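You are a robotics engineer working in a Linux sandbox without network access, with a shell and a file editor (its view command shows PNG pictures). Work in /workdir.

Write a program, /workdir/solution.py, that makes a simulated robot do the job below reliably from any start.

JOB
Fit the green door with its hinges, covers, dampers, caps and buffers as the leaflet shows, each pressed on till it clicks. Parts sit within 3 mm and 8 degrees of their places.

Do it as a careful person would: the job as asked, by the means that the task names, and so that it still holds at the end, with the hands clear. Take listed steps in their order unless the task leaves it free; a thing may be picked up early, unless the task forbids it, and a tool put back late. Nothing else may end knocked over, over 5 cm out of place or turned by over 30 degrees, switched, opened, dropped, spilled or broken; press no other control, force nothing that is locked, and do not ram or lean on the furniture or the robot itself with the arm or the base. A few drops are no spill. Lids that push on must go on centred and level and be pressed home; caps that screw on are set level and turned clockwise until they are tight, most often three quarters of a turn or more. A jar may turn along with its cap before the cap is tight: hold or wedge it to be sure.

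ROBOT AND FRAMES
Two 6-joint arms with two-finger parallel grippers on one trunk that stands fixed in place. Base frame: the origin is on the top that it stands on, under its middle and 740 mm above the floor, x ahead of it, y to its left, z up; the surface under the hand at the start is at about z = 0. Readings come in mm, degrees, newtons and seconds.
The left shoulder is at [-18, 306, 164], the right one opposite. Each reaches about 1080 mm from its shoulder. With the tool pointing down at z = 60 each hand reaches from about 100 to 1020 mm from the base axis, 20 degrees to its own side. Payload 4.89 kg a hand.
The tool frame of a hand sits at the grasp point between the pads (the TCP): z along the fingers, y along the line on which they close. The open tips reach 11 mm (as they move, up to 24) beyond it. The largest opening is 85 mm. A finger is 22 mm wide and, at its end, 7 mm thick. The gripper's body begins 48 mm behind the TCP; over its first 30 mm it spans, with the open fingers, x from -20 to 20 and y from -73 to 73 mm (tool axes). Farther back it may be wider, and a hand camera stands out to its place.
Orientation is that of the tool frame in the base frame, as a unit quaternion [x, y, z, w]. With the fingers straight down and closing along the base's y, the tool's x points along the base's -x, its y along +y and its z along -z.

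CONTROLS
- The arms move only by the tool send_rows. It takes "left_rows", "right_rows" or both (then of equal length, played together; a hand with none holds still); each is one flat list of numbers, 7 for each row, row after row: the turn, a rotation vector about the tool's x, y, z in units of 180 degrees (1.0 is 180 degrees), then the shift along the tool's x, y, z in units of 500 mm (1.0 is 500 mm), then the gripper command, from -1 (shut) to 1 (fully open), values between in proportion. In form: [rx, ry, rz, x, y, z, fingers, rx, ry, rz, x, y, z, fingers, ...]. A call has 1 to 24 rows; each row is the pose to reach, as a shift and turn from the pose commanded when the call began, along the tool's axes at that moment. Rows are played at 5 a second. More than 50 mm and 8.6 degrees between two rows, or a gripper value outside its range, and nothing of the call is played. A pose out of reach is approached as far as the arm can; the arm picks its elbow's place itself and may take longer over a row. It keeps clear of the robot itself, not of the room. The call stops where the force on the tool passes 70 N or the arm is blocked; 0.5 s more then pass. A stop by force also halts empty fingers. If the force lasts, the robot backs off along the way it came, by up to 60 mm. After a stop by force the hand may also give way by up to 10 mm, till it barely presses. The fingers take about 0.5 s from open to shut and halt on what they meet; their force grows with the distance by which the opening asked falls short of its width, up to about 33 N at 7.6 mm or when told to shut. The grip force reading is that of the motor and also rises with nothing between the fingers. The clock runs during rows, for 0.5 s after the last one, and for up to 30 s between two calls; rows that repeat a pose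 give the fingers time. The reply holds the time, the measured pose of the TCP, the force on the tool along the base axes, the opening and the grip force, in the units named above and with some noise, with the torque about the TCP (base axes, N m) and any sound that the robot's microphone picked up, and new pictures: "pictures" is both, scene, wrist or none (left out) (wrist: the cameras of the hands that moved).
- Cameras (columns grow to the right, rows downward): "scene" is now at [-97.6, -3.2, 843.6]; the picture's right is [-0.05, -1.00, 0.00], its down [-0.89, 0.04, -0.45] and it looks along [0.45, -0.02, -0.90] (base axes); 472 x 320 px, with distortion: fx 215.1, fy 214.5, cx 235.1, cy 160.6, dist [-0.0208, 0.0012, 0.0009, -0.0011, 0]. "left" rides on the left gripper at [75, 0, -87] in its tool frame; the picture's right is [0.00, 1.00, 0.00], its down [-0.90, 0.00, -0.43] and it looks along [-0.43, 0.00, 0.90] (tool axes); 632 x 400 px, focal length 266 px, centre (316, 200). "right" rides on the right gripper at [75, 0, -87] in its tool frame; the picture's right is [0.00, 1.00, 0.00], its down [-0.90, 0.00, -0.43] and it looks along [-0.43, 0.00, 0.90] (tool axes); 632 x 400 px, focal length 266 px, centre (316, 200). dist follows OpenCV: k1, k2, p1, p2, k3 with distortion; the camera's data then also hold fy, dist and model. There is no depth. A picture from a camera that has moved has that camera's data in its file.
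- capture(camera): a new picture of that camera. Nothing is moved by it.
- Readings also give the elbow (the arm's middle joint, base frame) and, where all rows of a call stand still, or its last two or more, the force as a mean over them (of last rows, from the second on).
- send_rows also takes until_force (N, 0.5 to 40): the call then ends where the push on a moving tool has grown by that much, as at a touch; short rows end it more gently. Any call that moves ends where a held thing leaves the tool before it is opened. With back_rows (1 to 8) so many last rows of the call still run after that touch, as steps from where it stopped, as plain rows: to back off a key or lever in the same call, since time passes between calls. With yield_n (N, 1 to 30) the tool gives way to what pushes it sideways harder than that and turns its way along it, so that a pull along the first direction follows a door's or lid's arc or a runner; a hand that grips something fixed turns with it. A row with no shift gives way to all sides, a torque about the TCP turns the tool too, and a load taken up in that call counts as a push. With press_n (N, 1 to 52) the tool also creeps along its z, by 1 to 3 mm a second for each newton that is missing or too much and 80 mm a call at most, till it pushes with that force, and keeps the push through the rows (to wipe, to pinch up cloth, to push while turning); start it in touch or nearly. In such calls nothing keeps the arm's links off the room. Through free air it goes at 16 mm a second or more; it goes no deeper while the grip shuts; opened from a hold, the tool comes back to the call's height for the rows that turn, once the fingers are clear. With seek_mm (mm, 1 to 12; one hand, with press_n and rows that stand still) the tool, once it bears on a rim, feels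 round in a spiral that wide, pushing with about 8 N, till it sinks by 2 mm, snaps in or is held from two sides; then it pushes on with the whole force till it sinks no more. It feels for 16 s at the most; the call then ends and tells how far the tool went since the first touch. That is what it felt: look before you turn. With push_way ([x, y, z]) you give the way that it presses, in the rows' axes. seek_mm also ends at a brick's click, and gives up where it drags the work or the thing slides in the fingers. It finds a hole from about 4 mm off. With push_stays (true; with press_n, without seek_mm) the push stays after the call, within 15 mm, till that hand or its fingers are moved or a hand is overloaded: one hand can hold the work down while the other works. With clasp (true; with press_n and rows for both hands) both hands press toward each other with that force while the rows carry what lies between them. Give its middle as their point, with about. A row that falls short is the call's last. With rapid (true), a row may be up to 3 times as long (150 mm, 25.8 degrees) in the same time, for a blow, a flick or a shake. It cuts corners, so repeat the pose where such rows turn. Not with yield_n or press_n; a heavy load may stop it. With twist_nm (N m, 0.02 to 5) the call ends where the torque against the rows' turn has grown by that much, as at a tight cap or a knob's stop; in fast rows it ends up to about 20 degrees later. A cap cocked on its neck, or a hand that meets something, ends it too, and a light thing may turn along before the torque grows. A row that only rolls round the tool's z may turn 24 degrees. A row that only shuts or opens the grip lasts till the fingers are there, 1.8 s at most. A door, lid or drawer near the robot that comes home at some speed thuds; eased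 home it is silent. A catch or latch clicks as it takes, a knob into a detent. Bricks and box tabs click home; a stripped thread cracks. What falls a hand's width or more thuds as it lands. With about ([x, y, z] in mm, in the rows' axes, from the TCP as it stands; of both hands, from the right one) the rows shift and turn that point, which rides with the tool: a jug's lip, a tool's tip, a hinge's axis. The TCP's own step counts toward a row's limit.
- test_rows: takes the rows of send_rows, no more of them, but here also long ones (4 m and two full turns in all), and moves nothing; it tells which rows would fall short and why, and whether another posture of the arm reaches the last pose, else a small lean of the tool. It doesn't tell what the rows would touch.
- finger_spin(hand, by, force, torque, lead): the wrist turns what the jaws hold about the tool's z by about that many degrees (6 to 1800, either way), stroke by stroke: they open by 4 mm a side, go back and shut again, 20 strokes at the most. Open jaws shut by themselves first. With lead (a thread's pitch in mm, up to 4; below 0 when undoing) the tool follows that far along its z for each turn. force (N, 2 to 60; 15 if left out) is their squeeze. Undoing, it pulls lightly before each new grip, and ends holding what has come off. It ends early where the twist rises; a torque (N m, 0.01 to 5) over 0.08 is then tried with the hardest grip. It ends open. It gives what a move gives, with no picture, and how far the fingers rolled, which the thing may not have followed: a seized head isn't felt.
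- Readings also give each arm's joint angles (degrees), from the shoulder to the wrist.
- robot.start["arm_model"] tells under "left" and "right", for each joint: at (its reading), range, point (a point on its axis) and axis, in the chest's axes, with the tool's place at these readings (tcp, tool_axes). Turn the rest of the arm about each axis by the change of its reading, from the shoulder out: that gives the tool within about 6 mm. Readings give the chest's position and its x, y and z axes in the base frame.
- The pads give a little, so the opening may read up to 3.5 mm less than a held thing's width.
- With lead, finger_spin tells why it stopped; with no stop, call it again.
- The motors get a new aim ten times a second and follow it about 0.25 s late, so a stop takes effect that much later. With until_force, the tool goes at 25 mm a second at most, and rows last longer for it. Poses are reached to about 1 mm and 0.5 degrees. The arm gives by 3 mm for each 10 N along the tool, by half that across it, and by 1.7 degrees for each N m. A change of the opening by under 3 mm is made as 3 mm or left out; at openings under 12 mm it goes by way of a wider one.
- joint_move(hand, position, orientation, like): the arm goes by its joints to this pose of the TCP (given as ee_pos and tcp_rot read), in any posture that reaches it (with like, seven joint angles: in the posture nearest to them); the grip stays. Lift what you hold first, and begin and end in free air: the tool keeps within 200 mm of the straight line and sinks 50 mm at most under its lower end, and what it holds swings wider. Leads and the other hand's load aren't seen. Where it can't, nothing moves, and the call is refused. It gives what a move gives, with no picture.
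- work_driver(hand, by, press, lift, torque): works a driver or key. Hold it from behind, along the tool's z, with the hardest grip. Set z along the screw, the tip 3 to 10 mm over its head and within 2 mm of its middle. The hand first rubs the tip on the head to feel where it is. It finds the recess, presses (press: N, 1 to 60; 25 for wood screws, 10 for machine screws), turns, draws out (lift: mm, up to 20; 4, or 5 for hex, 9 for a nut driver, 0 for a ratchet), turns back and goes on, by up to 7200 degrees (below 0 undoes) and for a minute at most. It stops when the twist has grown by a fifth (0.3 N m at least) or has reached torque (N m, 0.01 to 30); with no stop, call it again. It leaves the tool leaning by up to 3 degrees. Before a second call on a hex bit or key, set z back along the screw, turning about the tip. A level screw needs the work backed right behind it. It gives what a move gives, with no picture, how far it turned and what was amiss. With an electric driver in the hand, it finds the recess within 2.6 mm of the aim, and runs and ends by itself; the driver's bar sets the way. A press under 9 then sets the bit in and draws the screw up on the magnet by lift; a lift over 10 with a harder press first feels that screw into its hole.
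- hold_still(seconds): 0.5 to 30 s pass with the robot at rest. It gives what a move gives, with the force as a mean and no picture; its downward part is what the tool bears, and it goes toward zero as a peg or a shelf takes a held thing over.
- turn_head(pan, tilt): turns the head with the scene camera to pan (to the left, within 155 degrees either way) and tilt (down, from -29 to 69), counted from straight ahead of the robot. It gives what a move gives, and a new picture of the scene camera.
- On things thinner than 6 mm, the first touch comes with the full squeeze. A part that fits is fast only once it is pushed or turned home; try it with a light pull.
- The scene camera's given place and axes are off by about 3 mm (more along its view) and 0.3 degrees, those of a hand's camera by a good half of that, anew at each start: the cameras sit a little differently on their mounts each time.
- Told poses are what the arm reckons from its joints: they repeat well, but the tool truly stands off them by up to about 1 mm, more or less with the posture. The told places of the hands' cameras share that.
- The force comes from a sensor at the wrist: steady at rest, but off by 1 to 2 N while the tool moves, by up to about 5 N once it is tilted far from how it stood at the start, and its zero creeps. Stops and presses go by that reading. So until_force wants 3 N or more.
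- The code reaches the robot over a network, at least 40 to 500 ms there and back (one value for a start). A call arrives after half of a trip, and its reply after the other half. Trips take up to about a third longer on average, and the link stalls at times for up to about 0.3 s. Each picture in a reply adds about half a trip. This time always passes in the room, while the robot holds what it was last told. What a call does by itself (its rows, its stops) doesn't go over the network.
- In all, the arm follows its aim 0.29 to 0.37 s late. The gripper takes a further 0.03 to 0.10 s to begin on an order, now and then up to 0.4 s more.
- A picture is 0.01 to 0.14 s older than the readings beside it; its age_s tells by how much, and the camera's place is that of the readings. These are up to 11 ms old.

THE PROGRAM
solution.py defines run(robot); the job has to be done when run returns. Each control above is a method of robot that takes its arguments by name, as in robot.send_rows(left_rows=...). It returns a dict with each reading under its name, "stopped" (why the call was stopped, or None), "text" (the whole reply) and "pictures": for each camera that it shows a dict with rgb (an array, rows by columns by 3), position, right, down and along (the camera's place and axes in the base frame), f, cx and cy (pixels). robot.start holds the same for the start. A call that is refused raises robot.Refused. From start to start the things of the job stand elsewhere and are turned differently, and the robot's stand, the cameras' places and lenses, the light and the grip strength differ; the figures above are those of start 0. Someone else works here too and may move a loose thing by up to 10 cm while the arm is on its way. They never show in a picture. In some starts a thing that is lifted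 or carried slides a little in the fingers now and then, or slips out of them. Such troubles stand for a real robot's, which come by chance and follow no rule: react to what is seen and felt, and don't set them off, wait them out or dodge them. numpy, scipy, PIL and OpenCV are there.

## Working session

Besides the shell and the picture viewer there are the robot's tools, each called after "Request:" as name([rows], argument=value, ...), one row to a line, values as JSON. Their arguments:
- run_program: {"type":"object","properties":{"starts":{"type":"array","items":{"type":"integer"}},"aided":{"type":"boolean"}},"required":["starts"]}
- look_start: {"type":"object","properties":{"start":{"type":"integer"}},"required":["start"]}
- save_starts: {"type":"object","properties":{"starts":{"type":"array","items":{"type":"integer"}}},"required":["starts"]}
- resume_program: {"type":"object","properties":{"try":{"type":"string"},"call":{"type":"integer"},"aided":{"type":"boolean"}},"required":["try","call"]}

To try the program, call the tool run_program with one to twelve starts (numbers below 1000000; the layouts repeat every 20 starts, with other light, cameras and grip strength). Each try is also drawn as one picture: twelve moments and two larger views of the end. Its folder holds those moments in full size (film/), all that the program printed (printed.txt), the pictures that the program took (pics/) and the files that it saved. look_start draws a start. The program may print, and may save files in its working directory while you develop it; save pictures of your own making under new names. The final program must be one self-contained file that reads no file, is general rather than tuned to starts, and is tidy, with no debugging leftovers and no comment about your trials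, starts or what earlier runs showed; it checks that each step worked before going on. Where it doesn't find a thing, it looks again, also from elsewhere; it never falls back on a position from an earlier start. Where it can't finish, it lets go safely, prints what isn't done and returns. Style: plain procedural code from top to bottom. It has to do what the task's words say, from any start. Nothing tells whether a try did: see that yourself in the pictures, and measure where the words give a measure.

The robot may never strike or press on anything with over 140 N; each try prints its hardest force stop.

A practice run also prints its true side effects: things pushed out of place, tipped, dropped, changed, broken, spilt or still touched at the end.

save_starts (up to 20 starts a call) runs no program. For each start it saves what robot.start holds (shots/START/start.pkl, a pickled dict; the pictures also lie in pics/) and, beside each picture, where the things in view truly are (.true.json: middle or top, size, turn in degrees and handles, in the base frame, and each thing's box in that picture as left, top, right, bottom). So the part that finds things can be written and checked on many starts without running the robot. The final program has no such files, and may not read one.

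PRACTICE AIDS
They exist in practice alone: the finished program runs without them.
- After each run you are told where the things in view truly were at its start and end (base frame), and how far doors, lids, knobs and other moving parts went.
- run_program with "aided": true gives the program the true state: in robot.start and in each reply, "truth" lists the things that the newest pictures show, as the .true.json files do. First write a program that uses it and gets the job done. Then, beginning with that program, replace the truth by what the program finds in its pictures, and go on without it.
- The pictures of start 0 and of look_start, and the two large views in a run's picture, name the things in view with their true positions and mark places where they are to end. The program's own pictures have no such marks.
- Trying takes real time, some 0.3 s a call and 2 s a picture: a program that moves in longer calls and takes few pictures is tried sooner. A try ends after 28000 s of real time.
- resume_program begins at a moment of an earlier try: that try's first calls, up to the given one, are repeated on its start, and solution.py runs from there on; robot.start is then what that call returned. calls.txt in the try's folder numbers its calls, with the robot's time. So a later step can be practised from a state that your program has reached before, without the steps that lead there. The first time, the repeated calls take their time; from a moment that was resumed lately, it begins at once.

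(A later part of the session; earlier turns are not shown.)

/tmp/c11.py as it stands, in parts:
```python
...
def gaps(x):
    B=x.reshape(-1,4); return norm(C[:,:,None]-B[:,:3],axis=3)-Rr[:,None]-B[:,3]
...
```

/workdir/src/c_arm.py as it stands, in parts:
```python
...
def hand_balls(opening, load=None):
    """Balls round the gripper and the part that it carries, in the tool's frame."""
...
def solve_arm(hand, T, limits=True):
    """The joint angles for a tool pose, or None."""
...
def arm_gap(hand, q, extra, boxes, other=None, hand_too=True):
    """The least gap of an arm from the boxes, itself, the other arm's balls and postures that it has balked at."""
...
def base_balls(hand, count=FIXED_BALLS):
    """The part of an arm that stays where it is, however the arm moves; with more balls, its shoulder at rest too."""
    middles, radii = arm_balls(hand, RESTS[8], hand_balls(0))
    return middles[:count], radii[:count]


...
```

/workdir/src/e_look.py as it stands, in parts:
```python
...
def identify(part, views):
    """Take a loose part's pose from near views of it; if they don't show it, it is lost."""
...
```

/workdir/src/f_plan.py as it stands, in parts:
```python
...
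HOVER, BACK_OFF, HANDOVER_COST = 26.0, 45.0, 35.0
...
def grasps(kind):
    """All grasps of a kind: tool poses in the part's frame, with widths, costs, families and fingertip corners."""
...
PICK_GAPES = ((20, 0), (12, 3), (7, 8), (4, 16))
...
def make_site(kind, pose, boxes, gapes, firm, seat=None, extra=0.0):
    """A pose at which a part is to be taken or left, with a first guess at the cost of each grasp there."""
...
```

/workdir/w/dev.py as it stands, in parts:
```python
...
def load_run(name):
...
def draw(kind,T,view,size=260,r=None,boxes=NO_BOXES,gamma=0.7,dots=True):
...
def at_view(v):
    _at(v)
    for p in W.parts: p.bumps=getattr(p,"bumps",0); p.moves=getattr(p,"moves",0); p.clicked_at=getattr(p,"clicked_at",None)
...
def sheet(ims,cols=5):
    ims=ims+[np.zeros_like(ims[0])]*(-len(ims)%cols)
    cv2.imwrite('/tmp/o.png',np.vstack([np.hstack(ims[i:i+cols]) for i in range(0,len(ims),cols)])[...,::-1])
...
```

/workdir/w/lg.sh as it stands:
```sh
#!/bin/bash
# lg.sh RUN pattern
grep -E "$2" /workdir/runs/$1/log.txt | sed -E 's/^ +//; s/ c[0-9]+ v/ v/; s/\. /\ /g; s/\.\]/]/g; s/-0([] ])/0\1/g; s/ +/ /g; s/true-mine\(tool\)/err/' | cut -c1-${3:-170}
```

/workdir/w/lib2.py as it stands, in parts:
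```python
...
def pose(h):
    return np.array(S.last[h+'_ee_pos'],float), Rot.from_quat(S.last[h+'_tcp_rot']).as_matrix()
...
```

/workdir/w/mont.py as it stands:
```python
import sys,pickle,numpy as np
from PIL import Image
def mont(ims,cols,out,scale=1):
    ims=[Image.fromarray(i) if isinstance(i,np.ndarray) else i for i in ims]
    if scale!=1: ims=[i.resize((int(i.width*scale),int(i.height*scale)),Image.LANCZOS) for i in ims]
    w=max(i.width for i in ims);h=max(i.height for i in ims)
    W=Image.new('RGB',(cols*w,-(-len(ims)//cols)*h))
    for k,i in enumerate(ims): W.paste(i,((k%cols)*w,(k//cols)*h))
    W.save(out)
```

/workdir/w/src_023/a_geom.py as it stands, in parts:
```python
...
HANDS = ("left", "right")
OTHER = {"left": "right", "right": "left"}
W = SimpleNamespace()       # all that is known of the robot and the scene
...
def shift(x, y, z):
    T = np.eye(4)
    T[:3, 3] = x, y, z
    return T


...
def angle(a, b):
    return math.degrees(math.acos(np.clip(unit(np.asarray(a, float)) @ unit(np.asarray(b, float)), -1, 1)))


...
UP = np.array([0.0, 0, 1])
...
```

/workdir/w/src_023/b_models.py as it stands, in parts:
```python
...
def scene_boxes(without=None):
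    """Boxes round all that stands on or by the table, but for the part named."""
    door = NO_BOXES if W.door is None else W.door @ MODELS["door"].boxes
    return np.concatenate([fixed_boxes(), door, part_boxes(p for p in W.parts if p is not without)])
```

```bash
cd /workdir && awk '/== cover c163/,/== cover c245/' runs/025_start108/log.txt | cut -c1-220; cat > /tmp/t.py <<'E'
exec(open('/workdir/w/dev.py').read())
views,log=load_run('025_start108')
ims=[]
for n in (43,44,51,52,53,54,55,56,61,62,67,68):
    v=views[n]; at_view(v)
    tr=[o for o in v.truth if o['name']=='cup cover' and o['centre'][1]>300]
    print(n,v.camera,[(o['centre'],o.get('turn')) for o in tr], v.time)
    c=np.array(tr[0]['centre'],float) if tr else np.array([267,459,12.])
    im=draw('cover',shift(*c),v,size=300,r=110,dots=False)
    ims.append(im)
sheet(ims,4)
E
python3 /tmp/t.py
```

```text
 == cover c163 t293 setbacks 0
  [300 c167 v44] identify cover l [224.3 477.2 11.5][4.1 0.4 -2.8] moved 3.1 m0.52
  [300 c167 v44] plan_carry cover to seat NONE cpu 0
  [300 c167 v44] plan_carry cover ASIDE NONE cpu 1
  [300 c167 v44] plan_carry cover to seat NONE cpu 0
  [300 c167 v44] plan_carry cover ASIDE NONE cpu 1
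  [300 c167 v44] plan_carry cover to seat NONE cpu 0
  [300 c167 v44] plan_carry cover ASIDE NONE cpu 1
  [320 c173 v44] come_down l short 0.4
  [326 c176 v44] shove left [256.2 487.  41.5][174.2 -23.9 -153.7] moved [-31.   3.   0.] of [-34.   0.   0.]
 == cover c176 t326 setbacks 1
Setback: a cover is not where it was thought to be.
 == cover c180 t331 setbacks 2
  [353 c189 v50] search_part [217.3 473.  11.9][17.9 0. -2.3]
  [361 c193 v52] identify cover l [217.6 473.4 11.7][17.7 0.8 -2.6] moved 0.8 m0.68
  [361 c193 v52] plan_carry cover to seat NONE cpu 0
  [361 c193 v52] plan_carry cover ASIDE NONE cpu 1
  [361 c193 v52] plan_carry cover to seat NONE cpu 0
  [361 c193 v52] plan_carry cover ASIDE NONE cpu 1
  [361 c193 v52] plan_carry cover to seat NONE cpu 0
  [361 c193 v52] plan_carry cover ASIDE NONE cpu 1
  [391 c200 v52] come_down l short -0.1
  [396 c203 v52] shove left [210. 525.1 39.8][106.6  14. -165.6] moved [  9. -33.  -0.] of [  9. -33.   0.]
 == cover c203 t396 setbacks 3
  [402 c207 v54] identify cover l [216.1 472.  8.3][17.2 17.9 -4.] moved 33.6 m0.62
  [402 c207 v54] plan_carry cover to seat NONE cpu 0
  [402 c207 v54] plan_carry cover ASIDE NONE cpu 1
  [402 c207 v54] plan_carry cover to seat NONE cpu 0
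  [402 c207 v54] plan_carry cover ASIDE NONE cpu 1
  [402 c207 v54] plan_carry cover to seat NONE cpu 0
  [402 c207 v54] plan_carry cover ASIDE NONE cpu 1
  [436 c213 v54] come_down l short 0.4
  [442 c216 v54] shove left [191.1 478.9 36.7][-15.1 35. 180.] moved [ 62. -17.   0.] of [ 62. -17.  -0.]
 == cover c216 t442 setbacks 4
Setback: a cover is not where it was thought to be.
 == cover c221 t451 setbacks 5
  [463 c229 v60] search_part [267.1 458.6 11.3][-2.8 -4.3 -0.8]
Setback: a cover is not where it was thought to be.
 == cover c233 t475 setbacks 6
  [486 c241 v66] search_part [267.1 458.7 11.4][-2.6 -3.9 -0.6]
Setback: a cover is not where it was thought to be.
 == cover c245 t500 setbacks 7
43 left [([224.0, 477.0, 12.0], None)] 296.2
44 left [([224.0, 477.0, 12.0], None)] 299.7
51 left [([217.0, 474.0, 12.0], None)] 356.8
52 left [([217.0, 474.0, 12.0], None)] 361.2
53 left [([217.0, 474.0, 12.0], None)] 398.8
54 left [([217.0, 474.0, 12.0], None)] 402.2
55 left [([267.0, 459.0, 12.0], None)] 443.3
56 left [([267.0, 459.0, 12.0], None)] 451.4
61 left [([267.0, 459.0, 12.0], None)] 471.4
62 left [([267.0, 459.0, 12.0], None)] 474.9
67 left [([267.0, 459.0, 12.0], None)] 495.9
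68 left [([267.0, 459.0, 12.0], None)] 499.5
```

View /tmp/o.png

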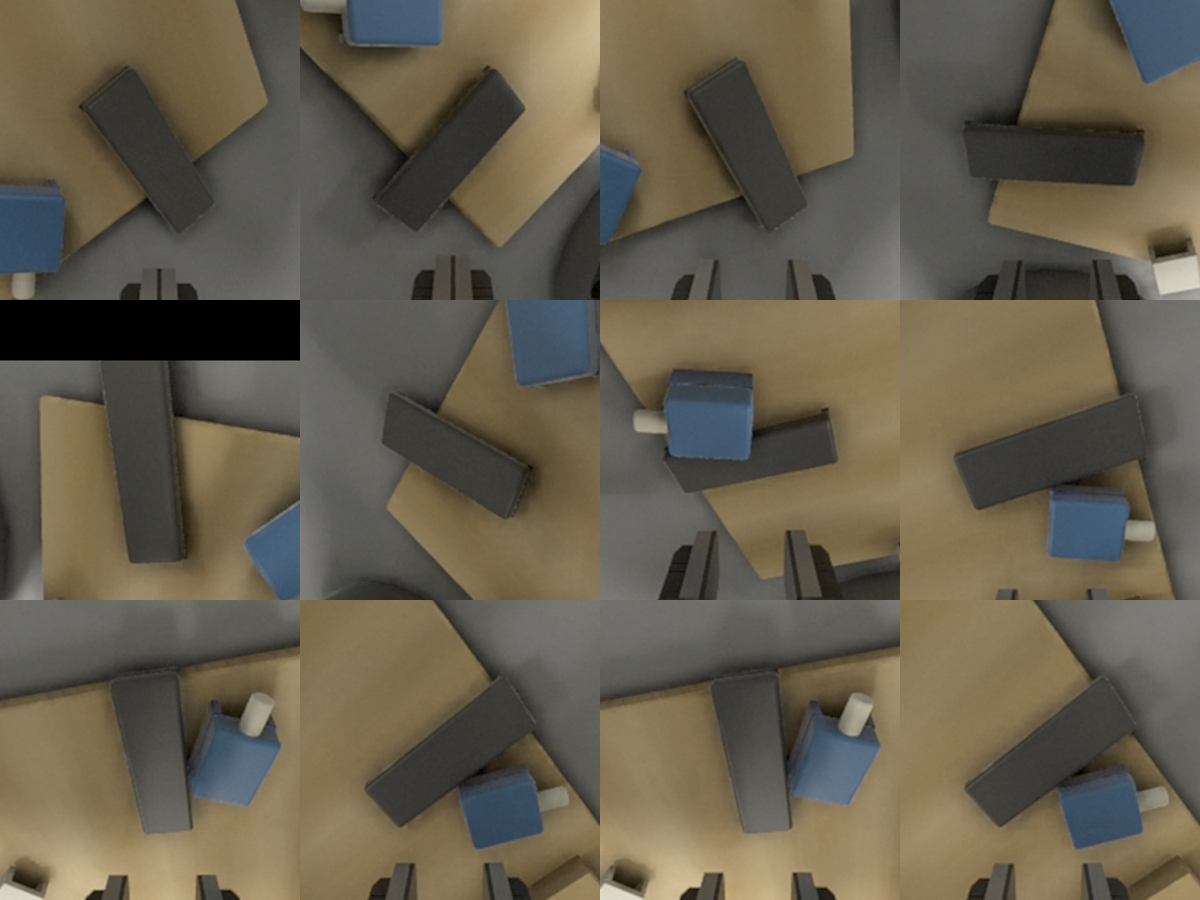

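```bash
cd /workdir && cat src/f_plan.py
```

```text
# ---------------------------------------------------------------- planning

PINCH = 100         # the cost of a mere pinch with the fingers' corners, which is no good for fitting a part
# The ways to take each kind: the axis along which the fingers close, the slab between the two faces,
# the area of a firm hold, the best place for its middle, and a cost.
GRIPS = {
    "hinge": [(Y, box(19, 83, -8, 8, 8.5, 21.5), 250, (31, 0, 15), 0)]
    + [(Y, shift(0, 0, 15) @ turn(X, a) @ box(19, 83, -10, 10, -4.5, 4.5), 180, (31, 0, 15), PINCH)
       for a in (-66, -48, 48, 66)],
    "cover": [(Y, box(-11, 11, -34.5, 34.5, -4, 3.5), 110, (0, 0, 1), 0),
              (X, box(-11.5, 11.5, -34, 34, -2, 3.5), 90, (0, 0, 1), 2)],
    "damper": [(Y, box(-13, 13, -11.5, 11.5, -10, 10), 290, (0, 0, 3), 0),
               (X, box(-25, 14, -3, 3, 1.5, 7.5), 36, (-5.5, 0, 4.5), 12),
               (Z, box(-13, 13, -11, 11, -10.5, 10.5), 330, (0, 0, 0), 14)],
    "cap": [(Y, box(-14.5, 14.5, -11.2, 11.2, -6, 5.5), 180, (0, 0, 1), 0),
            (X, box(-15, 15, -11, 11, 0, 5.5), 110, (0, 0, 3), 8),
            (Z, box(-14.5, 14.5, -11, 11, -6, 6), 330, (0, 0, 0), 14)],
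    "buffer": [(Y, box(-0.5, 0.5, -7, 7, 0.5, 7.5), 5.2, (0, 0, 4.5), 0),
               (Y, box(-0.5, 0.5, -3.8, 3.8, -7.5, -1), 3.2, (0, 0, -5.5), 0),
               (Z, box(-3, 3, -3, 3, -9, 9), 30, (0, 0, 0), 6),
               (Y, box(-4, -3, -6.8, 6.8, 2, 6), 1.5, (-3.5, 0, 4), PINCH)],
}
# Where a fingertip presses each kind home, and with about what force it clicks.
PRESS_SPOTS = {"hinge": (-9, 0, 2), "cover": (-1, 0, 4), "damper": (0, 0, 10.5), "cap": (0, 0, 6), "buffer": (0, 0, 9)}
CLICK_FORCE = {"hinge": 22, "cover": 18, "damper": 16, "cap": 8, "buffer": 14}
# At which shifts along its seat each kind is pressed while it is still in the grip, till it clicks.
PRESS_SHIFTS = {"hinge": (), "cover": (0, -2.6, 2.6), "damper": (0, 2.6, -2.6), "cap": (0, 2.6, -2.6), "buffer": (0,)}
DOOR_WEIGHT, HOLD_FORCES = 7.0, (16, 26, 38, 50)
HOVER, BACK_OFF, HANDOVER_COST = 26.0, 45.0, 35.0


@functools.cache
def grasps(kind):
    """All grasps of a kind: tool poses in the part's frame, with widths, costs, families and fingertip corners."""
    found, (margin, pitch) = [], (1.2, 1.0) if kind == "buffer" else (0.5, 3.0)
    for number, (axis, slab, enough, aim, extra) in enumerate(GRIPS[kind]):
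        half = norm(slab[:3, :3], axis=0)
        axes = slab[:3, :3] / half
        across, width = axes[:, axis], 2 * half[axis]
        counts = [1 if k == axis else max(1, round(3 * half[k])) for k in range(3)]
        face = put(slab, list(itertools.product(*((2 * np.arange(n) + 1) / n - 1 for n in counts)))) - aim
        cell = 8 * half.prod() / width / len(face)
        tips = [(x, y * (width / 2 + 3), tip_reach(width)) for x in (-10.7, 10.7) for y in (-1, 1)]
        for degrees, offset in itertools.product(range(0, 360, 15), np.arange(-48, 55, pitch)):
            way = axes @ turn(axis, degrees)[:3, (axis + 1) % 3]
            side = np.cross(across, way)
            beside = face[np.abs(face @ side - offset) < 10.9 - margin]
            ahead = beside @ way
            for short in np.r_[-4:6:1.0, 6:17:2.0] if len(beside) else ():
                depth = ahead.max() - short
                held = (ahead < depth - margin) & (ahead > depth - 30)
                share = held.sum() * cell / enough
                for flip in (1, -1) if share > 0.45 else ():
                    T = shift(*(aim + offset * side + (depth - tip_reach(width)) * way))
                    T[:3, :3] = np.c_[flip * side, flip * across, way]
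                    cost = (extra + 25 * max(0, 1 - share) + 0.25 * norm(beside[held].mean(0)) + 0.1 * abs(offset)
                            + 2 * max(0, 3.5 - depth + ahead[held].mean()) + 0.05 * abs(short)
                            + 7 * (kind == "hinge" and T[X, X] > 0))
                    found.append((T, width, cost, hash((number, degrees, flip, round(offset / 6))), put(T, tips)))
    return SimpleNamespace(**dict(zip(("pose", "width", "cost", "family", "tips"), map(np.array, zip(*found)))))


@functools.cache
def own_cost(kind, k):
    """How near the fingers come, in a grasp, to those pieces of the part that they are not to touch."""
    g = grasps(kind)
    gripper = g.pose[k] @ gripper_boxes(g.width[k] + 4 + (g.cost[k] >= PINCH))
    return 10 * shortfall(box_gap(gripper, MODELS[kind].boxes, 3), 0.9, 1.9)


def shortfall(gap, least, wanted):
    """A cost from 0, at the wanted gap, to 1 at the least one, and endless below that."""
    return np.inf if gap < least else (max(0.0, wanted - gap) / (wanted - least)) ** 2


def boxes_near(boxes, point, distance):
    return boxes[point_gaps(point, boxes) < distance]


def swept_fingers(width, gape):
    """Boxes round the fingers as they come along the tool's z and shut from the gape to the width."""
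    wide, half_shut = gripper_boxes(gape)[:10], gripper_boxes((width + gape) / 2)[:10:5]
    return np.concatenate([wide, half_shut, shift(0, 0, -15) @ wide, shift(0, 0, -35) @ wide])


def room_cost(tool, width, gapes, boxes):
    """How tight it is for the gripper to come to a pose and to open or shut there; and the gape to use."""
    shut = tool @ gripper_boxes(width)
    tight = 12 * shortfall(min(box_gap(shut[:10], boxes, 3), box_gap(shut[10:], boxes, 9) - 6), 0.6, 2.0)
    best = np.inf, None
    for wider, cost in gapes if tight < np.inf else ():
        gape = min(width + wider, FULL_OPEN)
        gap = box_gap(tool @ swept_fingers(width, gape), boxes, 3)
        best = min(best, (cost + 12 * shortfall(gap, 0.4, 2.0), gape), key=lambda b: b[0])
        if best[0] < cost + 2:
            break
    return tight + best[0], best[1]


def reach_cost(hand, poses, boxes, other=None):
    """How awkward these tool poses are for an arm; endless if it can't take one of them."""
    postures = [solve_arm(hand, T) for T in poses]
    if any(q is None for q in postures) or np.ptp(postures, axis=0).max() > 45:
        return np.inf
    q = np.array(postures)
    gap = arm_gap(hand, q, hand_balls(40), boxes, other or base_balls(OTHER[hand]), hand_too=False).min()
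    balls = arm_balls(hand, q[0], hand_balls(40))
    shoulder = ball_gap(*balls, *base_balls(OTHER[hand], 8))
    if shoulder < 20 and ball_gap(*balls, *arm_balls(OTHER[hand], RESTS, hand_balls(0))).max() < 26:
        return np.inf
    limit = np.minimum(q - JOINT_LOW - (0, 0, 9, 0, 0, 0), JOINT_HIGH - q).min()
    return 8 * shortfall(gap, 6, 30) + 4 * shortfall(limit, 1, 15) + min(30, max(0, 30 - shoulder))


def way_out(load, tool, boxes):
    """A free way for the hand with a part, as a shift: up, or more or less back along the tool."""
    load = np.concatenate([load, tool @ gripper_boxes(0)[10:]])
    higher = boxes[corners(boxes)[:, :, Z].max(1) > corners(load)[:, :, Z].min() + 14]
    start = min(box_gap(load, higher), 1) - 1.5
    for way in (UP, unit(UP - tool[:3, Z]), -tool[:3, Z], unit(2 * UP - 3 * tool[:3, Z] * (1, 1, 0))):
        if all(box_gap(shift(*way * far) @ load, higher, 3) > start for far in (6, 14, 24, 36, BACK_OFF)):
            return way * BACK_OFF
    return None


PICK_GAPES = ((20, 0), (12, 3), (7, 8), (4, 16))
RELEASE_GAPES = ((12, 0), (7, 2), (4, 6))


def lean_cost(tilt):
    return np.where(tilt < 64, tilt / 8 + (tilt / 22) ** 2, np.inf)


def arm_cost(hand, tool, boxes, kind, seat):
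    """The cost of a hand's coming to a tool pose, and at a seat that of the other's holding the door."""
    way = [tool, shift(0, 0, BACK_OFF) @ tool, tool @ shift(0, 0, -BACK_OFF)]
    across = abs(tool[Y, 3] - W.board[Y, 3]) / 25 * (near_hand(tool[:3, 3]) != hand)
    cost = reach_cost(hand, way, boxes) + across + 5 * len(W.balked[hand])
    return cost if seat is None or cost == np.inf else cost + plan_hold(hand, way, kind, seat)[0]


def make_stop(kind, pose, seat, grasp, width, gapes, near):
    """What it takes to get the fingers to a part at a pose, and away again."""
    tool = pose @ grasp
    tight, gape = room_cost(tool, width, gapes, near)
    way = way_out(pose @ MODELS[kind].boxes, tool, near) if tight < np.inf else None
    return SimpleNamespace(cost=np.inf if way is None else tight, gape=gape, way=way, grasp=grasp, width=width,
                           pose=pose, seat=seat, lift=0 if seat is None else (inv(W.door @ seat) @ pose)[Z, 3])


def make_site(kind, pose, boxes, gapes, firm, seat=None, extra=0.0):
    """A pose at which a part is to be taken or left, with a first guess at the cost of each grasp there."""
    g = grasps(kind)
    tilt = np.degrees(np.arccos(np.clip(-g.pose[:, :3, Z] @ pose[Z, :3], -1, 1)))
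    guess = extra + lean_cost(tilt) + np.where((g.cost >= PINCH) & firm, np.inf, 0)
    gaps = point_gaps(put(pose, g.tips[guess < np.inf]), boxes_near(boxes, pose[:3, 3], 90)).min((1, 2), initial=9)
    guess[guess < np.inf] += np.where(gaps < 0.6, np.inf, 12 * (np.maximum(0, 2 - gaps) / 1.4) ** 2)
    return SimpleNamespace(kind=kind, pose=pose, seat=seat, gapes=gapes, guess=guess, boxes=boxes,
                           near=boxes_near(boxes, pose[:3, 3], 230), arms={}, room={})


def out_of_reach(hand, tool):
    """Whether an arm has no posture for a tool pose, or only one like those that it has balked at."""
    q = solve_arm(hand, tool)
    return q is None or any((np.abs(q - balked) < (4, 4, 4, 9, 9, 30)).all() for balked in W.balked[hand])


def site_cost(site, hand, k, limit):
    """The cost of a grasp at a site for a hand, or anything above the limit once that is passed."""
    g = grasps(site.kind)
    tool = site.pose @ g.pose[k]
    key = hand, *np.round(tool[:3, :3].ravel() * 8), *np.round(tool[:3, 3] / 20)
    if key not in site.arms:
        site.arms[key] = arm_cost(hand, tool, site.boxes, site.kind, site.seat)
    cost = site.guess[k] + site.arms[key]
    if cost >= limit or own_cost(site.kind, k) == np.inf or out_of_reach(hand, tool):
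        return np.inf
    if k not in site.room:
        site.room[k] = make_stop(site.kind, site.pose, site.seat, g.pose[k], g.width[k], site.gapes, site.near)
    return cost + site.room[k].cost + own_cost(site.kind, k) / 2


def stop_at(site, hand, k):
    return SimpleNamespace(hand=hand, effort=site_cost(site, hand, k, np.inf), **vars(site.room[k]))


def in_order(table):
    """The finite entries of a table, least first, as (value, row, column)."""
    rows, columns = np.nonzero(np.isfinite(table))
    order = np.argsort(table[rows, columns])
    return zip(table[rows, columns][order], rows[order], columns[order])


def plan_direct(pick, places):
    best, tries = SimpleNamespace(cost=np.inf), 0
    own = grasps(pick.kind).cost
    for guess, j, k in in_order(np.array([own + pick.guess + place.guess for place in places])):
        tries += best.cost < np.inf
        if guess >= best.cost - 20 * (tries > 600):
            break
        for hand in HANDS:
            cost = own[k] + site_cost(pick, hand, k, best.cost - own[k] - places[j].guess[k])
            if cost < best.cost:
                cost += site_cost(places[j], hand, k, best.cost - cost)
            if cost < best.cost:
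                best = SimpleNamespace(cost=cost, pick=stop_at(pick, hand, k), place=stop_at(places[j], hand, k),
                                       meeting=None)
    return best


def good_stops(sites, hand, count):
    """The best grasps at these sites for a hand, no two of one family."""
    g, found = grasps(sites[0].kind), {}
    for _, j, k in in_order(np.array([g.cost + site.guess for site in sites])):
        if len(found) >= count:
            break
        old = found.get(g.family[k], (np.inf,))[0]
        cost = g.cost[k] + site_cost(sites[j], hand, k, old - g.cost[k])
        if cost < old:
            found[g.family[k]] = cost, stop_at(sites[j], hand, k)
    return list(found.values())


def plan_meeting(giver, taker, boxes):
    """Where in the air a part is best passed from one grasp to the other: (cost, its pose)."""
    best = np.inf, None
    turns = Rotation.random(500, random_state=1).as_matrix()
    tilts = sum(np.degrees(np.arccos(-turns[:, Z] @ stop.grasp[:3, Z])) ** 2 for stop in (giver, taker)) / 1000
    for R, tilt in sorted(zip(turns, tilts), key=lambda t: t[1])[:200]:
        for place in (0, -60, 130), (0, 20, 150), (0, -40, 210):
            pose = shift(*put(W.board, place))
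            pose[:3, :3], cost, balls = R, tilt + place[Z] / 60, None
            for stop in giver, taker:
                way = [pose @ stop.grasp @ shift(0, 0, -back) for back in (0, BACK_OFF)]
                cost += reach_cost(stop.hand, way, boxes, balls) if cost < best[0] else np.inf
                if cost < best[0] and balls is None:
                    balls = arm_balls(stop.hand, solve_arm(stop.hand, way[0]), hand_balls(0)[:0])
                if cost < best[0] and box_gap(way[0] @ gripper_boxes(50), boxes) < 20:
                    cost = np.inf
            if cost < best[0]:
                best = cost, pose
    return best


def plan_handover(pick, places, limit):
    """Take the part with one hand and pass it to the other, which gets a better hold of it."""
    pairs, best = [], SimpleNamespace(cost=limit)
    for hand in HANDS:
        givers = good_stops([pick], hand, 60)
        for (a, giver), (b, taker) in itertools.product(givers, good_stops(places, OTHER[hand], 24) if givers else ()):
            pairs.append((HANDOVER_COST + a + b, giver, taker))
    meetings = 0
    for cost, giver, taker in sorted(pairs, key=lambda pair: pair[0]):
        if cost >= best.cost or meetings > (8 if best.cost < limit else 40):
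            break
        for one, two, wider in (giver, taker, 10), (taker, giver, 14):
            gape = min(one.width + wider, FULL_OPEN)
            moving = np.concatenate([swept_fingers(one.width, gape), gripper_boxes(one.width)])
            if cost < best.cost:
                cost += 8 * shortfall(box_gap(one.grasp @ moving, two.grasp @ gripper_boxes(two.width), 4), 1.4, 3.5)
        if cost < best.cost:
            meetings += 1
            more, pose = plan_meeting(giver, taker, pick.boxes)
            if cost + more < best.cost:
                best = SimpleNamespace(cost=cost + more, pick=giver, place=taker, meeting=pose)
    return best


def plan_carry(part, goals):
    """The best way to bring a part to one of the goals, each (pose, seat or None, cost); or None."""
    boxes, firm = scene_boxes(part), any(seat is not None for _, seat, _ in goals)
    pick = make_site(part.kind, part.pose, widened(boxes, 1.2 * (part.bumps % 3)), PICK_GAPES, firm)
    pick.guess += W.random.uniform(0, 3 * part.setbacks, len(pick.guess))
    places = [make_site(part.kind, pose, boxes, RELEASE_GAPES, firm, seat, cost) for pose, seat, cost in goals]
    best = plan_direct(pick, places)
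    if best.cost > (HANDOVER_COST + 15 if firm else 3 * PINCH):
        best = min(best, plan_handover(pick, places, best.cost), key=lambda plan: plan.cost)
    return best if best.cost < np.inf else None


def plan_leave(hand, goals):
    """At which of the goals a hand can best leave its part, held as it is, if need be from a little higher; or None."""
    part, boxes, best = W.load[hand], scene_boxes(), (np.inf, None)
    for goal, seat, extra in goals:
        for lift in (0, 3, 6, 12) if seat is None else (0, 1.5, 3):
            pose = shift(0, 0, lift) @ goal
            tool = pose @ inv(part.in_hand)
            cost = extra + 5 * lift + lean_cost(angle(tool[:3, Z], -UP))
            if cost < best[0]:
                stop = make_stop(part.kind, pose, seat, inv(part.in_hand), W.width[hand], RELEASE_GAPES,
                                 boxes_near(boxes, pose[:3, 3], 230))
                cost += stop.cost
            if cost < best[0] and stop.lift < 6.6:
                cost += arm_cost(hand, tool, boxes, part.kind, seat)
                best = min(best, (cost, SimpleNamespace(hand=hand, **vars(stop))), key=lambda b: b[0])
    return best[1]


def seat_goals(kind):
    """The free seats for a kind. A buffer may be let go with its stem part way in."""
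    lifts = ((0, 0), (3, 3), (5, 7)) if kind == "buffer" else ((0, 0),)
    return [(W.door @ seat @ twin @ shift(0, 0, lift), seat @ twin, cost) for seat in free_seats(kind)
            for twin in twins(kind)[::3 if kind == "buffer" else 1] for lift, cost in lifts]


def work_boxes():
    """The room that the work on the hinges needs beside the door."""
    return W.door @ np.array(CUPS) @ box(0, 90, -15, 15, -40, 40)


def rest_goals(part, lying, on_door):
    """Places with room all round to lay a part down: best upright, else on its side or as it was lying."""
    model, start = MODELS[part.kind], lying[:3, 3]
    things = np.concatenate([W.board @ SURROUNDINGS[1:], W.board @ BOARD_BOXES[1:], work_boxes(),
                             part_boxes(p for p in W.parts if p is not part)])
    with_door = np.concatenate([things, W.door @ MODELS["door"].boxes])
    grounds = [(W.board @ shift(0, 0, BOARD_TOP), 385 - model.radius, 135 - model.radius, with_door),
               (W.board @ shift(0, -215, 0), 300, 20, np.concatenate([with_door, HEAD_POST]))]
    if on_door:
        grounds.append((W.door @ shift(0, -15, 0), 100, 20, things[point_gaps(W.door[:3, 3], things) > 26]))
    attitudes = [(turn(Y, 90 * (part.kind == "buffer")), 0), (shift(*-start) @ lying, 40)]
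    if part.kind in ("damper", "cap") and lying[Z, Z] < -0.5:
        attitudes += [(turn(X, 90), 20), (turn(X, -90), 20)]
    spots = []
    for ground, half_x, half_y, boxes in grounds:
        points = ground_grid(ground, half_x, half_y, 20).reshape(-1, 3)
        room = point_gaps(points + 5 * UP, boxes).min(1) - model.radius
        reach = norm(np.abs(points[:, :2]) - SHOULDER[:2], axis=1)
        costs = (np.maximum(0, 55 - room) / 3 + np.maximum(0, 330 - reach) / 20 + norm(points - start, axis=1) / 50
                 + np.maximum(0, 230 - points[:, X]) / 10 + W.random.uniform(0, 2, len(points)))
        for _ in range(2):
            k = costs.argmin()
            if room[k] > 8:
                spots.append((costs[k], points[k], ground))
            costs[norm(points - points[k], axis=1) < 120] = np.inf
    goals = []
    for cost, point, ground in sorted(spots, key=lambda spot: spot[0])[:3]:
        for (attitude, more), yaw in itertools.product(attitudes, np.arange(0, 360, 45) + W.random.uniform(0, 45)):
            pose = turn(Z, yaw) @ attitude @ shift(*-model.middle)
            pose = shift(0, 0, 0.5 - put(pose, model.points)[:, Z].min()) @ pose
            goals.append((shift(*point - ground[:3, 3]) @ ground @ pose, None, cost + more))
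    return goals


def plan_next(part):
    """Plan to carry a part to its seat or else aside, also if it is much better got at for that; or None.

    For a part that is hard to get at, the arms dare to come nearer to the robot, which stops them if that is too near.
    Once that has happened often, the part is now and then left to be pushed instead.
    """
    best, balks = (np.inf, None, 0), sum(map(len, W.balked.values()))
    if balks > 3 and part.setbacks % 5 == 3:
        return None
    for W.daring, aside in itertools.product((0, 6, 12), (False, True)):
        extra = 2 * W.daring * (1 + balks) + (10 + 20 * part.moves) * aside
        if extra + 20 < best[0]:
            plan = plan_carry(part, rest_goals(part, part.pose, True) if aside else seat_goals(part.kind))
            if plan is not None:
                trouble = plan.cost if aside else plan.pick.effort
                trouble += W.random.uniform(0, 5 * part.setbacks) * (trouble > 30)
                best = min(best, (extra + trouble, plan, W.daring), key=lambda b: b[0])
    _, plan, W.daring = best
    return plan


def steadiness(kind, seat, holds, force):
    """How far inside its bearing the load on the door stays, when it is held at points and a part is pressed on."""
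    if W.bearing is None or differs("door", W.bearing[0], W.door) > 2:
        points = door_bearing()
        W.bearing = W.door, ConvexHull(np.concatenate([points + c for c in circle(1, 4)])).equations
    spot = put(seat, PRESS_SPOTS[kind])[:2]
    loads = [(force * holds + push * spot) / (DOOR_WEIGHT + force + push) for push in (0, 1.2 * CLICK_FORCE[kind] + 3)]
    return -(np.array(loads) @ W.bearing[1][:, :2].T + W.bearing[1][:, 2]).max((0, 2))


def fingertip_pose(point, yaw, lean=0.0, toward=0.0):
    """The tool with its shut fingertips on a point; its top leans that much toward a heading."""
    tilt = turn(Z, toward) @ turn(Y, lean) @ turn(Z, -toward)
    return shift(*point) @ tilt @ turn(Z, yaw) @ DOWN @ shift(0, 0, -tip_reach(0))


def plan_hold(worker, work_poses, kind, seat):
    """How the other hand is to hold the door while a part is pressed on: (cost, tool pose or None, force)."""
    if steadiness(kind, seat, np.zeros((1, 2)), 0)[0] > 14:
        return 0, None, 0
    hand, boxes, extra = OTHER[worker], scene_boxes(), hand_balls(0)
    middles, radii = arm_balls(worker, np.array([solve_arm(worker, T) for T in work_poses]), hand_balls(60))
    work = middles.reshape(-1, 3), np.tile(radii, len(work_poses))
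    holds = ground_grid(np.eye(4), 160, 80, 20).reshape(-1, 3)
    margins = np.array([steadiness(kind, seat, holds[:, :2], force) for force in HOLD_FORCES])
    strains = np.where(margins < 3, np.inf, np.maximum(0, 28 - margins) / 3 + np.array(HOLD_FORCES)[:, None] / 12)
    points = put(W.door, holds)
    room = norm(points[:, None] - middles[0, -20:], axis=2).min(1)
    costs = strains.min(0) + np.maximum(0, 230 - room) / 25 + norm(points - W.shoulder[hand], axis=1) / 300
    holes = W.door @ np.concatenate([CUPS @ box(-18, 18, -18, 18, 0, 1), BUFFER_HOLES @ box(-1, 1, -1, 1, 0, 1)])
    costs[(room < 70) | (point_gaps(points, np.concatenate([part_boxes(W.parts), holes])).min(1) < 26)] = np.inf
    best = np.inf, None, 0
    for _ in range(10):
        k = costs.argmin()
        if costs[k] + 0.5 >= best[0]:
            break
        away = np.degrees(np.arctan2(*(points[k] - middles[0, -20])[1::-1]))
        for lean, yaw in [(0, a) for a in range(0, 360, 45)] + list(itertools.product((15, 30), (90, 270))):
            cost = costs[k] + lean / 8
            pose = fingertip_pose(points[k], away + yaw, lean, away)
            q = solve_arm(hand, pose) if cost + 0.5 < best[0] else None
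            if q is not None:
                cost += 14 * shortfall(ball_gap(*arm_balls(hand, q, extra), *work), 16, 70) + abs(q[5]) / 400
            if q is not None and cost < best[0]:
                cost += reach_cost(hand, [pose, shift(0, 0, 30) @ pose], boxes, base_balls(worker))
                if cost < best[0] and box_gap(shift(0, 0, 15) @ pose @ gripper_boxes(0), boxes) > 8:
                    best = cost, pose, HOLD_FORCES[strains[:, k].argmin()]
        costs[norm(points - points[k], axis=1) < 30] = np.inf
    return best


def plan_press(part, seat):
    """How a hand is to press on a part with its shut fingertips: (hand, tool pose at the touch), or None."""
    boxes, best = scene_boxes(part), (np.inf, None)
    near = boxes_near(scene_boxes(), part.pose[:3, 3], 230)
    spot = put(part.pose, PRESS_SPOTS[part.kind])
    for hand, lean, yaw in itertools.product(HANDS, (0, 12, -12, 24, -24), range(0, 360, 15)):
        pose = W.door @ fingertip_pose(put(inv(W.door), spot), yaw, lean, yaw + 90)
        q = solve_arm(hand, pose)
        if q is not None and hand != W.holder:
            cost = abs(lean) / 2 + np.abs(q - posture(hand)).max() / 30 + norm(tool_pose(hand)[:3, 3] - spot) / 80
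            if cost < best[0]:
                cost += 8 * shortfall(box_gap(shift(0, 0, 4 + abs(lean) / 8) @ pose @ gripper_boxes(0), near), 0.3, 3)
            if cost < best[0]:
                way = [pose, shift(0, 0, 25) @ pose]
                cost += reach_cost(hand, way, boxes, standing_balls(OTHER[hand]) if W.holder else None)
            if cost < best[0] and W.holder is None:
                cost += plan_hold(hand, way, part.kind, seat)[0]
            if cost < best[0]:
                best = cost, (hand, pose)
    return best[1]


def on_board(point):
    return (np.abs(put(inv(W.board), point)[:2]) < (390, 140)).all()


def shove_moves(part):
    """The shifts by which a part can slide along the ground, each with the cost of the place that it comes to."""
    model, moves = MODELS[part.kind], []
    points, middle = put(part.pose, model.at) + UP, middle_of(part)
    boxes = boxes_near(scene_boxes(part), middle, 320)
    higher = boxes[corners(boxes)[:, :, Z].max(1) > points[:, Z].min() + 2]
    least = min(0, point_gaps(points, higher).min(initial=0)) - 1
    for way in np.c_[circle(1, 24), np.zeros(24)] @ W.board[:3, :3].T:
        for far in range(10, 130, 10):
            end, room = middle + way * far, point_gaps(points + way * far, higher).min(initial=99)
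            if room < least or end[X] < min(130, middle[X]) or on_board(middle) > on_board(end):
                break
            if far % 30 == 0:
                cost = (far / 20 + max(0, 280 - norm(np.abs(end[:2]) - SHOULDER[:2])) / 4 + max(0, 25 - room) / 2
                        + norm(end - W.board[:3, 3]) / 12 + W.random.uniform(0, 4))
                moves.append((cost, way * far))
    return sorted(moves, key=lambda move: move[0])


def plan_shove(thing, boxes, moves, heights, spread):
    """How a hand can push a thing, given by its boxes, by one of the moves; or None.

    Its fingertips are at one of these heights, and spread that far or else shut.
    """
    middle, best = np.average(thing[:, :3, 3], 0, np.abs(np.linalg.det(thing))), (np.inf, None)
    leans = [(0, 0)] + list(itertools.product((20, 35, 50), range(0, 360, 45)))
    shapes = {(spread, 0), (spread, 180), (0, 0), (0, 90), (0, 180), (0, 270)}
    for (extra, move), (lean, toward), (width, roll), height in itertools.product(moves, leans, shapes, heights):
        way, fingers = unit(move), gripper_boxes(width)
        yaw = math.degrees(math.atan2(way[Y], way[X]))
        pose = fingertip_pose(middle, yaw + roll, lean, yaw + toward)
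        narrow = (spread - width) / 3 + 5 * (width == roll % 180 == 0)
        cost = extra + lean_cost(lean) + width * abs(pose[Z, Y]) + narrow + (height - heights[0]) / 2
        if cost >= best[0] or all(solve_arm(hand, pose) is None for hand in HANDS):
            continue
        pose = shift(0, 0, height - corners(pose @ fingers)[..., Z].min()) @ pose
        while box_gap(pose @ fingers, thing) < 3:
            pose = shift(*-2 * way) @ pose
        path = [shift(*share * (move + 4 * way)) @ pose for share in np.linspace(0, 1, 7)]
        cost += 8 * shortfall(min(box_gap(T @ fingers, boxes, 4) for T in path), 1.5, 4)
        for hand in HANDS if cost < best[0] else ():
            total = cost + sum(reach_cost(hand, [T, shift(0, 0, BACK_OFF) @ T], boxes) for T in path[::3]) / 3
            if total < best[0]:
                best = total, SimpleNamespace(hand=hand, start=pose, end=path[-1], width=width)
    return best[1]
```

```bash
cd /workdir && sed -n 1,150p src/c_arm.py
```

```text
# ---------------------------------------------------------------- the arms

# The left arm; the right one is its mirror image.
SHOULDER = np.array([60.0, 420, 164])
UPPER_ARM, FOREARM, SIDE_STEP, WRIST, TOOL = 425.0, 392.0, 134.0, 100.0, 242.0
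JOINT_LOW = np.array([-100.0, -75, 12, -20, 22, -171])
JOINT_HIGH = np.array([150.0, 105, 157, 265, 158, 171])
MIRROR = np.diag([1.0, -1, 1, 1])
FULL_OPEN = 85.0

# Balls round each link: their middles in the link's frame, and their radii.
LINK_BALLS = [
    [(0, 0, -150, 94), (0, 0, -108, 94), (0, 0, -25, 72), (0, 0, 0, 76), (0, -50, 0, 64), (0, -134, 0, 80)],
    [(0, -138, z, 62 if z < 100 else 52) for z in range(50, 400, 45)]
    + [(0, -s, UPPER_ARM, 58) for s in (7, 55, 105, 150, 190)],
    [(0, -7, z, 42) for z in range(70, 380, 38)] + [(0, -s, FOREARM, 43) for s in (-15, 20, 60, 100)],
    [(x, 0, 0, 43) for x in (-12, 25, 65, 105)],
    [(0, 0, z, 42) for z in (-262, -225, -195, -165, -140, -118)],
]
FIXED_BALLS = 4
RADII = np.array([ball[3] for link in LINK_BALLS for ball in link], float)
LINK_OF = np.array([i for i, link in enumerate(LINK_BALLS) for _ in link])


def tip_reach(opening):
    """How far the fingertips stand beyond the tool's origin."""
    return math.sqrt(57.15 ** 2 - (opening / 2 - 5.35) ** 2) - 32.7


def gripper_boxes(opening):
    half, tip = opening / 2, tip_reach(opening)

    def link(y0, z0, y1, z1, thickness, width):
        length = math.hypot(y1 - y0, z1 - z0)
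        return shift(0, y0, z0) @ turn(X, math.degrees(math.atan2(y0 - y1, z1 - z0))) @ box(
            -width / 2, width / 2, -thickness / 2, thickness / 2, -5, length + 5)

    elbow = np.interp(opening, (0, 23, 50, 85), (54, 58, 61, 63)), np.interp(opening, (0, 85), (-62, -85))
    finger = np.array([
        box(-11, 11, half, half + 6.5, tip - 38, tip), box(-8, 8, half + 6.5, half + 13, tip - 38, tip - 6),
        box(-14, 14, half + 1, half + 31, tip - 52, tip - 38),
        link(half + 25, tip - 47, *elbow, 14, 26), link(half + 7.5, tip - 48, 13, -80, 12, 39)])
    body = [box(-16, 16, -42, 42, -102, -47), box(-36, 36, -36, 36, -156, -102), box(-57, -30, -18, 18, -119, -81),
            box(61, 96, -16, 16, -114, -82), box(36, 66, -8, 8, -126, -102)]
    return np.concatenate([finger, turn(Z, 180) @ finger, body])


def hand_balls(opening, load=None):
    """Balls round the gripper and the part that it carries, in the tool's frame."""
    half, tip = opening / 2, tip_reach(opening)
    balls = [(0, 0, -75, 36), (75, 0, -100, 26), (48, 0, -114, 16), (-28, 0, -100, 34)]
    for side in (-1, 1):
        balls += [(0, side * (41 + half / 7), tip - 99, 28), (0, side * (half + 17), tip - 53, 22),
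                  (0, side * (half + 5), tip - 23, 16), (0, side * (half + 1), tip - 11, 17)]
    if load is not None:
        m = MODELS[load.kind]
        cells = np.floor((m.at - m.middle) / 24 + 0.5)
        for cell in np.unique(cells, axis=0):
            points = m.at[(cells == cell).all(1)]
            middle = (points.min(0) + points.max(0)) / 2
            balls.append((*put(load.in_hand, middle), norm(points - middle, axis=1).max()))
    return np.array(balls)


def link_frames(hand, q):
    q = np.asarray(q, float)
    base = shift(*SHOULDER) @ turn(Z, -q[..., 0])
    upper = base @ turn(Y, q[..., 1])
    fore = upper @ shift(0, 0, UPPER_ARM) @ turn(Y, q[..., 2])
    wrist = fore @ shift(0, -SIDE_STEP, FOREARM) @ turn(Y, -q[..., 3])
    tool = wrist @ shift(WRIST, 0, 0) @ turn(X, q[..., 4] - 90) @ turn(Z, q[..., 5]) @ DOWN @ shift(0, 0, TOOL)
    frames = [base, upper, fore, wrist, tool]
    return frames if hand == "left" else [MIRROR @ f for f in frames[:4]] + [MIRROR @ tool @ MIRROR]


def solve_arm(hand, T, limits=True):
    """The joint angles for a tool pose, or None."""
    if hand == "right":
        T = MIRROR @ T @ MIRROR
    wrist = T[:3, 3] - TOOL * T[:3, Z] - SHOULDER
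    out = math.hypot(wrist[X], wrist[Y])
    if out < SIDE_STEP + (30 if limits else 0):
        return None
    swing = -math.degrees(math.atan2(wrist[Y], wrist[X]) + math.asin(SIDE_STEP / out))
    M = turn(Z, swing) @ T @ DOWN
    pitch = math.atan2(M[0, 2], M[2, 2])
    x = math.sqrt(out ** 2 - SIDE_STEP ** 2) - WRIST * math.cos(pitch)
    z = wrist[Z] + WRIST * math.sin(pitch)
    c = (x * x + z * z - UPPER_ARM ** 2 - FOREARM ** 2) / (2 * UPPER_ARM * FOREARM)
    if abs(c) > 1:
        return None
    elbow = math.acos(c)
    lift = math.atan2(x, z) - math.atan2(FOREARM * math.sin(elbow), UPPER_ARM + FOREARM * c)
    q = np.r_[swing, np.degrees([lift, elbow, lift + elbow - pitch, math.acos(np.clip(M[1, 2], -1, 1)),
                                 math.atan2(M[1, 0], M[1, 1])])]
    if q[0] < JOINT_LOW[0] - 30:
        q[0] += 360
    return q if not limits or ((q > JOINT_LOW) & (q < JOINT_HIGH)).all() else None


def arm_balls(hand, q, extra):
    """Middles and radii of the balls round an arm and its hand, for one or many postures."""
    frames = link_frames(hand, q)
    local = [np.array(link, float) for link in LINK_BALLS] + [extra]
    middles = [b[:, :3] @ f[..., :3, :3].swapaxes(-1, -2) + f[..., None, :3, 3]
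               for b, f in zip(local, frames + frames[-1:])]
    return np.concatenate(middles, -2), np.r_[RADII, extra[:, 3]]


def ball_gap(a, ra, b, rb):
    squares = (a * a).sum(-1)[..., None] + (b * b).sum(-1)[..., None, :] - 2 * a @ b.swapaxes(-1, -2)
    return (np.sqrt(np.maximum(squares, 0)) - ra[:, None] - rb).min((-1, -2))


def arm_gap(hand, q, extra, boxes, other=None, hand_too=True):
    """The least gap of an arm from the boxes, itself, the other arm's balls and postures that it has balked at."""
    middles, radii = arm_balls(hand, q, extra)
    link = np.r_[LINK_OF, np.full(len(extra), 5)]
    moving = (link > 0) & ((link < 5) | hand_too)
    gap = (point_gaps(middles[..., moving, :], boxes).min(-1) - radii[moving]).min(-1)
    for near, far in ((link <= 1, link >= 3), (link == 2, link == 5)):
        gap = np.minimum(gap, W.daring + ball_gap(middles[..., near, :], radii[near], middles[..., far, :], radii[far]))
    if other is not None:
        gap = np.minimum(gap, W.daring + ball_gap(middles, radii, *other))
    for balked in W.balked[hand]:
        gap = np.minimum(gap, 2 * np.abs(q - balked).max(-1))
    return gap


def tool_pose(hand):
    T = shift(*W.reading[hand + "_ee_pos"])
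    T[:3, :3] = Rotation.from_quat(W.reading[hand + "_tcp_rot"]).as_matrix()
    return T


def posture(hand):
    q = solve_arm(hand, tool_pose(hand), limits=False)
    read = np.delete(W.reading[hand + "_joint angles"], 2)
    return read if q is None or np.abs(q - read).max() > 5 else q


def opening(hand):
    return W.reading[hand + "_opening"]


def force(hand):
    return np.array(W.reading[hand + "_contact_force"], float)


def standing_balls(hand):
```

```bash
cd /workdir && cat > /tmp/t.py <<'E'
exec(open('/workdir/w/dev.py').read())
views,log=load_run('025_start108')
v=views[44]; at_view(v)
for p in W.parts: p.rechecked=False
p=[p for p in W.parts if p.kind=='cover' and p.seat is None][0]
identify(p,views[43:45])
print(p.pose, W.board[:3,3])
import collections
g=grasps('cover')
for d in (0,6,12):
    W.daring=d
    boxes=scene_boxes(p)
    site=make_site('cover',p.pose,boxes,PICK_GAPES,False)
    for hand in HANDS:
        why=collections.Counter(); gaps=[]
        for k in np.nonzero(np.isfinite(site.guess))[0][::7]:
            tool=p.pose@g.pose[k]
            way=[tool, shift(0, 0, BACK_OFF) @ tool, tool @ shift(0, 0, -BACK_OFF)]
            qs=[solve_arm(hand,T) for T in way]
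            if any(q is None for q in qs): why['noik']+=1; continue
            if np.ptp(qs,axis=0).max()>45: why['ptp']+=1; continue
            gap=arm_gap(hand,np.array(qs),hand_balls(40),boxes,base_balls(OTHER[hand]),hand_too=False).min()
            gaps.append((gap,angle(tool[:3,2],-UP),qs[0].round()))
            why['gap' if gap<6 else 'ok']+=1
        print(d,hand,why, sorted(gaps,key=lambda x:-x[0])[:3])
E
python3 /tmp/t.py; w/lg.sh 025_start117 "Setback|==|plan_|SHORT|hold_door|make_way" 200 | grep -B5 -A3 "out of the way" | head -50
```

```text
[[  1.    -0.07   0.   224.35]
 [  0.07   1.     0.05 477.18]
 [ -0.01  -0.05   1.    11.54]
 [  0.     0.     0.     1.  ]] [315.26  88.96  -0.  ]
0 left Counter({'noik': 105, 'gap': 8}) [(np.float64(-26.57594108076148), 32.77758931185142, array([-84., -18., 154., 104.,  85.,   8.])), (np.float64(-30.531117560207576), 32.77758931185142, array([-85., -18., 154., 104.,  85.,   8.])), (np.float64(-34.66637202062191), 32.77758931185142, array([-85., -17., 153., 104.,  85.,   8.]))]
0 right Counter({'noik': 66, 'gap': 47}) [(np.float64(-7.5642258133121985), 57.22492248537215, array([ 65.,  63.,  73., 189.,  66., 164.])), (np.float64(-7.857670385575524), 57.22492248537215, array([ 65.,  62.,  74., 190.,  66., -17.])), (np.float64(-8.372885708090855), 57.22492248537215, array([ 65.,  64.,  71., 188.,  66., 164.]))]
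6 left Counter({'noik': 105, 'gap': 8}) [(np.float64(-26.57594108076148), 32.77758931185142, array([-84., -18., 154., 104.,  85.,   8.])), (np.float64(-30.531117560207576), 32.77758931185142, array([-85., -18., 154., 104.,  85.,   8.])), (np.float64(-34.66637202062191), 32.77758931185142, array([-85., -17., 153., 104.,  85.,   8.]))]
6 right Counter({'noik': 66, 'gap': 47}) [(np.float64(-7.5642258133121985), 57.22492248537215, array([ 65.,  63.,  73., 189.,  66., 164.])), (np.float64(-7.857670385575524), 57.22492248537215, array([ 65.,  62.,  74., 190.,  66., -17.])), (np.float64(-8.372885708090855), 57.22492248537215, array([ 65.,  64.,  71., 188.,  66., 164.]))]
12 left Counter({'noik': 105, 'gap': 8}) [(np.float64(-26.57594108076148), 32.77758931185142, array([-84., -18., 154., 104.,  85.,   8.])), (np.float64(-30.531117560207576), 32.77758931185142, array([-85., -18., 154., 104.,  85.,   8.])), (np.float64(-34.66637202062191), 32.77758931185142, array([-85., -17., 153., 104.,  85.,   8.]))]
12 right Counter({'noik': 66, 'gap': 47}) [(np.float64(-7.5642258133121985), 57.22492248537215, array([ 65.,  63.,  73., 189.,  66., 164.])), (np.float64(-7.857670385575524), 57.22492248537215, array([ 65.,  62.,  74., 190.,  66., -17.])), (np.float64(-8.372885708090855), 57.22492248537215, array([ 65.,  64.,  71., 188.,  66., 164.]))]
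[97 v21] plan_carry hinge to seat c61 r w16/36 t31 at [46 0 33] room 0 e47 -> r w16/28 t2 at [46 0 33] room 0 e9 [408 -26] cpu 6
[97 v21] plan_carry hinge ASIDE c83 l w16/23 t53 at [70 0 35] room 10 e32 -> l w16/28 t30 at [70 0 35] room 0 e32 [103 309] cpu 2
[97 v21] plan_carry hinge to seat c61 r w16/36 t31 at [46 0 33] room 0 e47 -> r w16/28 t2 at [46 0 33] room 0 e9 [408 -26] cpu 3
[97 v21] plan_carry hinge ASIDE c81 l w16/23 t53 at [70 0 35] room 10 e29 -> l w16/28 t30 at [70 0 35] room 0 e33 [118 321] cpu 2
[97 v21] plan_carry hinge to seat c61 r w16/36 t31 at [46 0 33] room 0 e47 -> r w16/28 t2 at [46 0 33] room 0 e9 [408 -26] cpu 2
Setback: the left arm can't get out of the way.
== hinge c51 t124 setbacks 1
[134 v25] plan_carry hinge to seat c76 r w16/36 t31 at [46 0 32] room 0 e51 -> r w16/28 t2 at [46 0 32] room 0 e13 [408 -26] cpu 3
[134 v25] plan_carry hinge ASIDE c82 l w16/23 t53 at [70 0 35] room 8 e32 -> l w16/28 t30 at [70 0 35] room 0 e32 [116 320] cpu 2
[134 v25] plan_carry hinge to seat c77 r w16/36 t31 at [46 0 32] room 0 e52 -> r w16/28 t2 at [46 0 32] room 0 e13 [408 -26] cpu 3
Setback: the left arm can't get out of the way.
== hinge c61 t153 setbacks 2
[163 v29] plan_carry hinge to seat c88 r w16/36 t26 at [51 0 33] room 0 e58 -> r w16/28 t13 at [51 0 33] room 0 e21 [180 1] cpu 2
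[163 v29] plan_carry hinge ASIDE c85 l w16/23 t53 at [70 0 35] room 9 e33 -> l w16/28 t30 at [70 0 35] room 0 e32 [113 319] cpu 2
[163 v29] plan_carry hinge to seat c88 r w16/36 t26 at [47 0 35] room 0 e56 -> r w16/28 t13 at [47 0 35] room 0 e21 [180 1] cpu 3
Setback: the left arm can't get out of the way.
== hinge c71 t180 setbacks 3
[190 v33] plan_carry hinge to seat c98 r w16/36 t41 at [36 0 33] room 0 e66 -> r w16/28 t17 at [36 0 33] room 0 e25 [408 -26] cpu 3
[190 v33] plan_carry hinge ASIDE c87 l w16/23 t53 at [70 0 35] room 8 e36 -> l w16/28 t30 at [70 0 35] room 0 e32 [108 314] cpu 2
```

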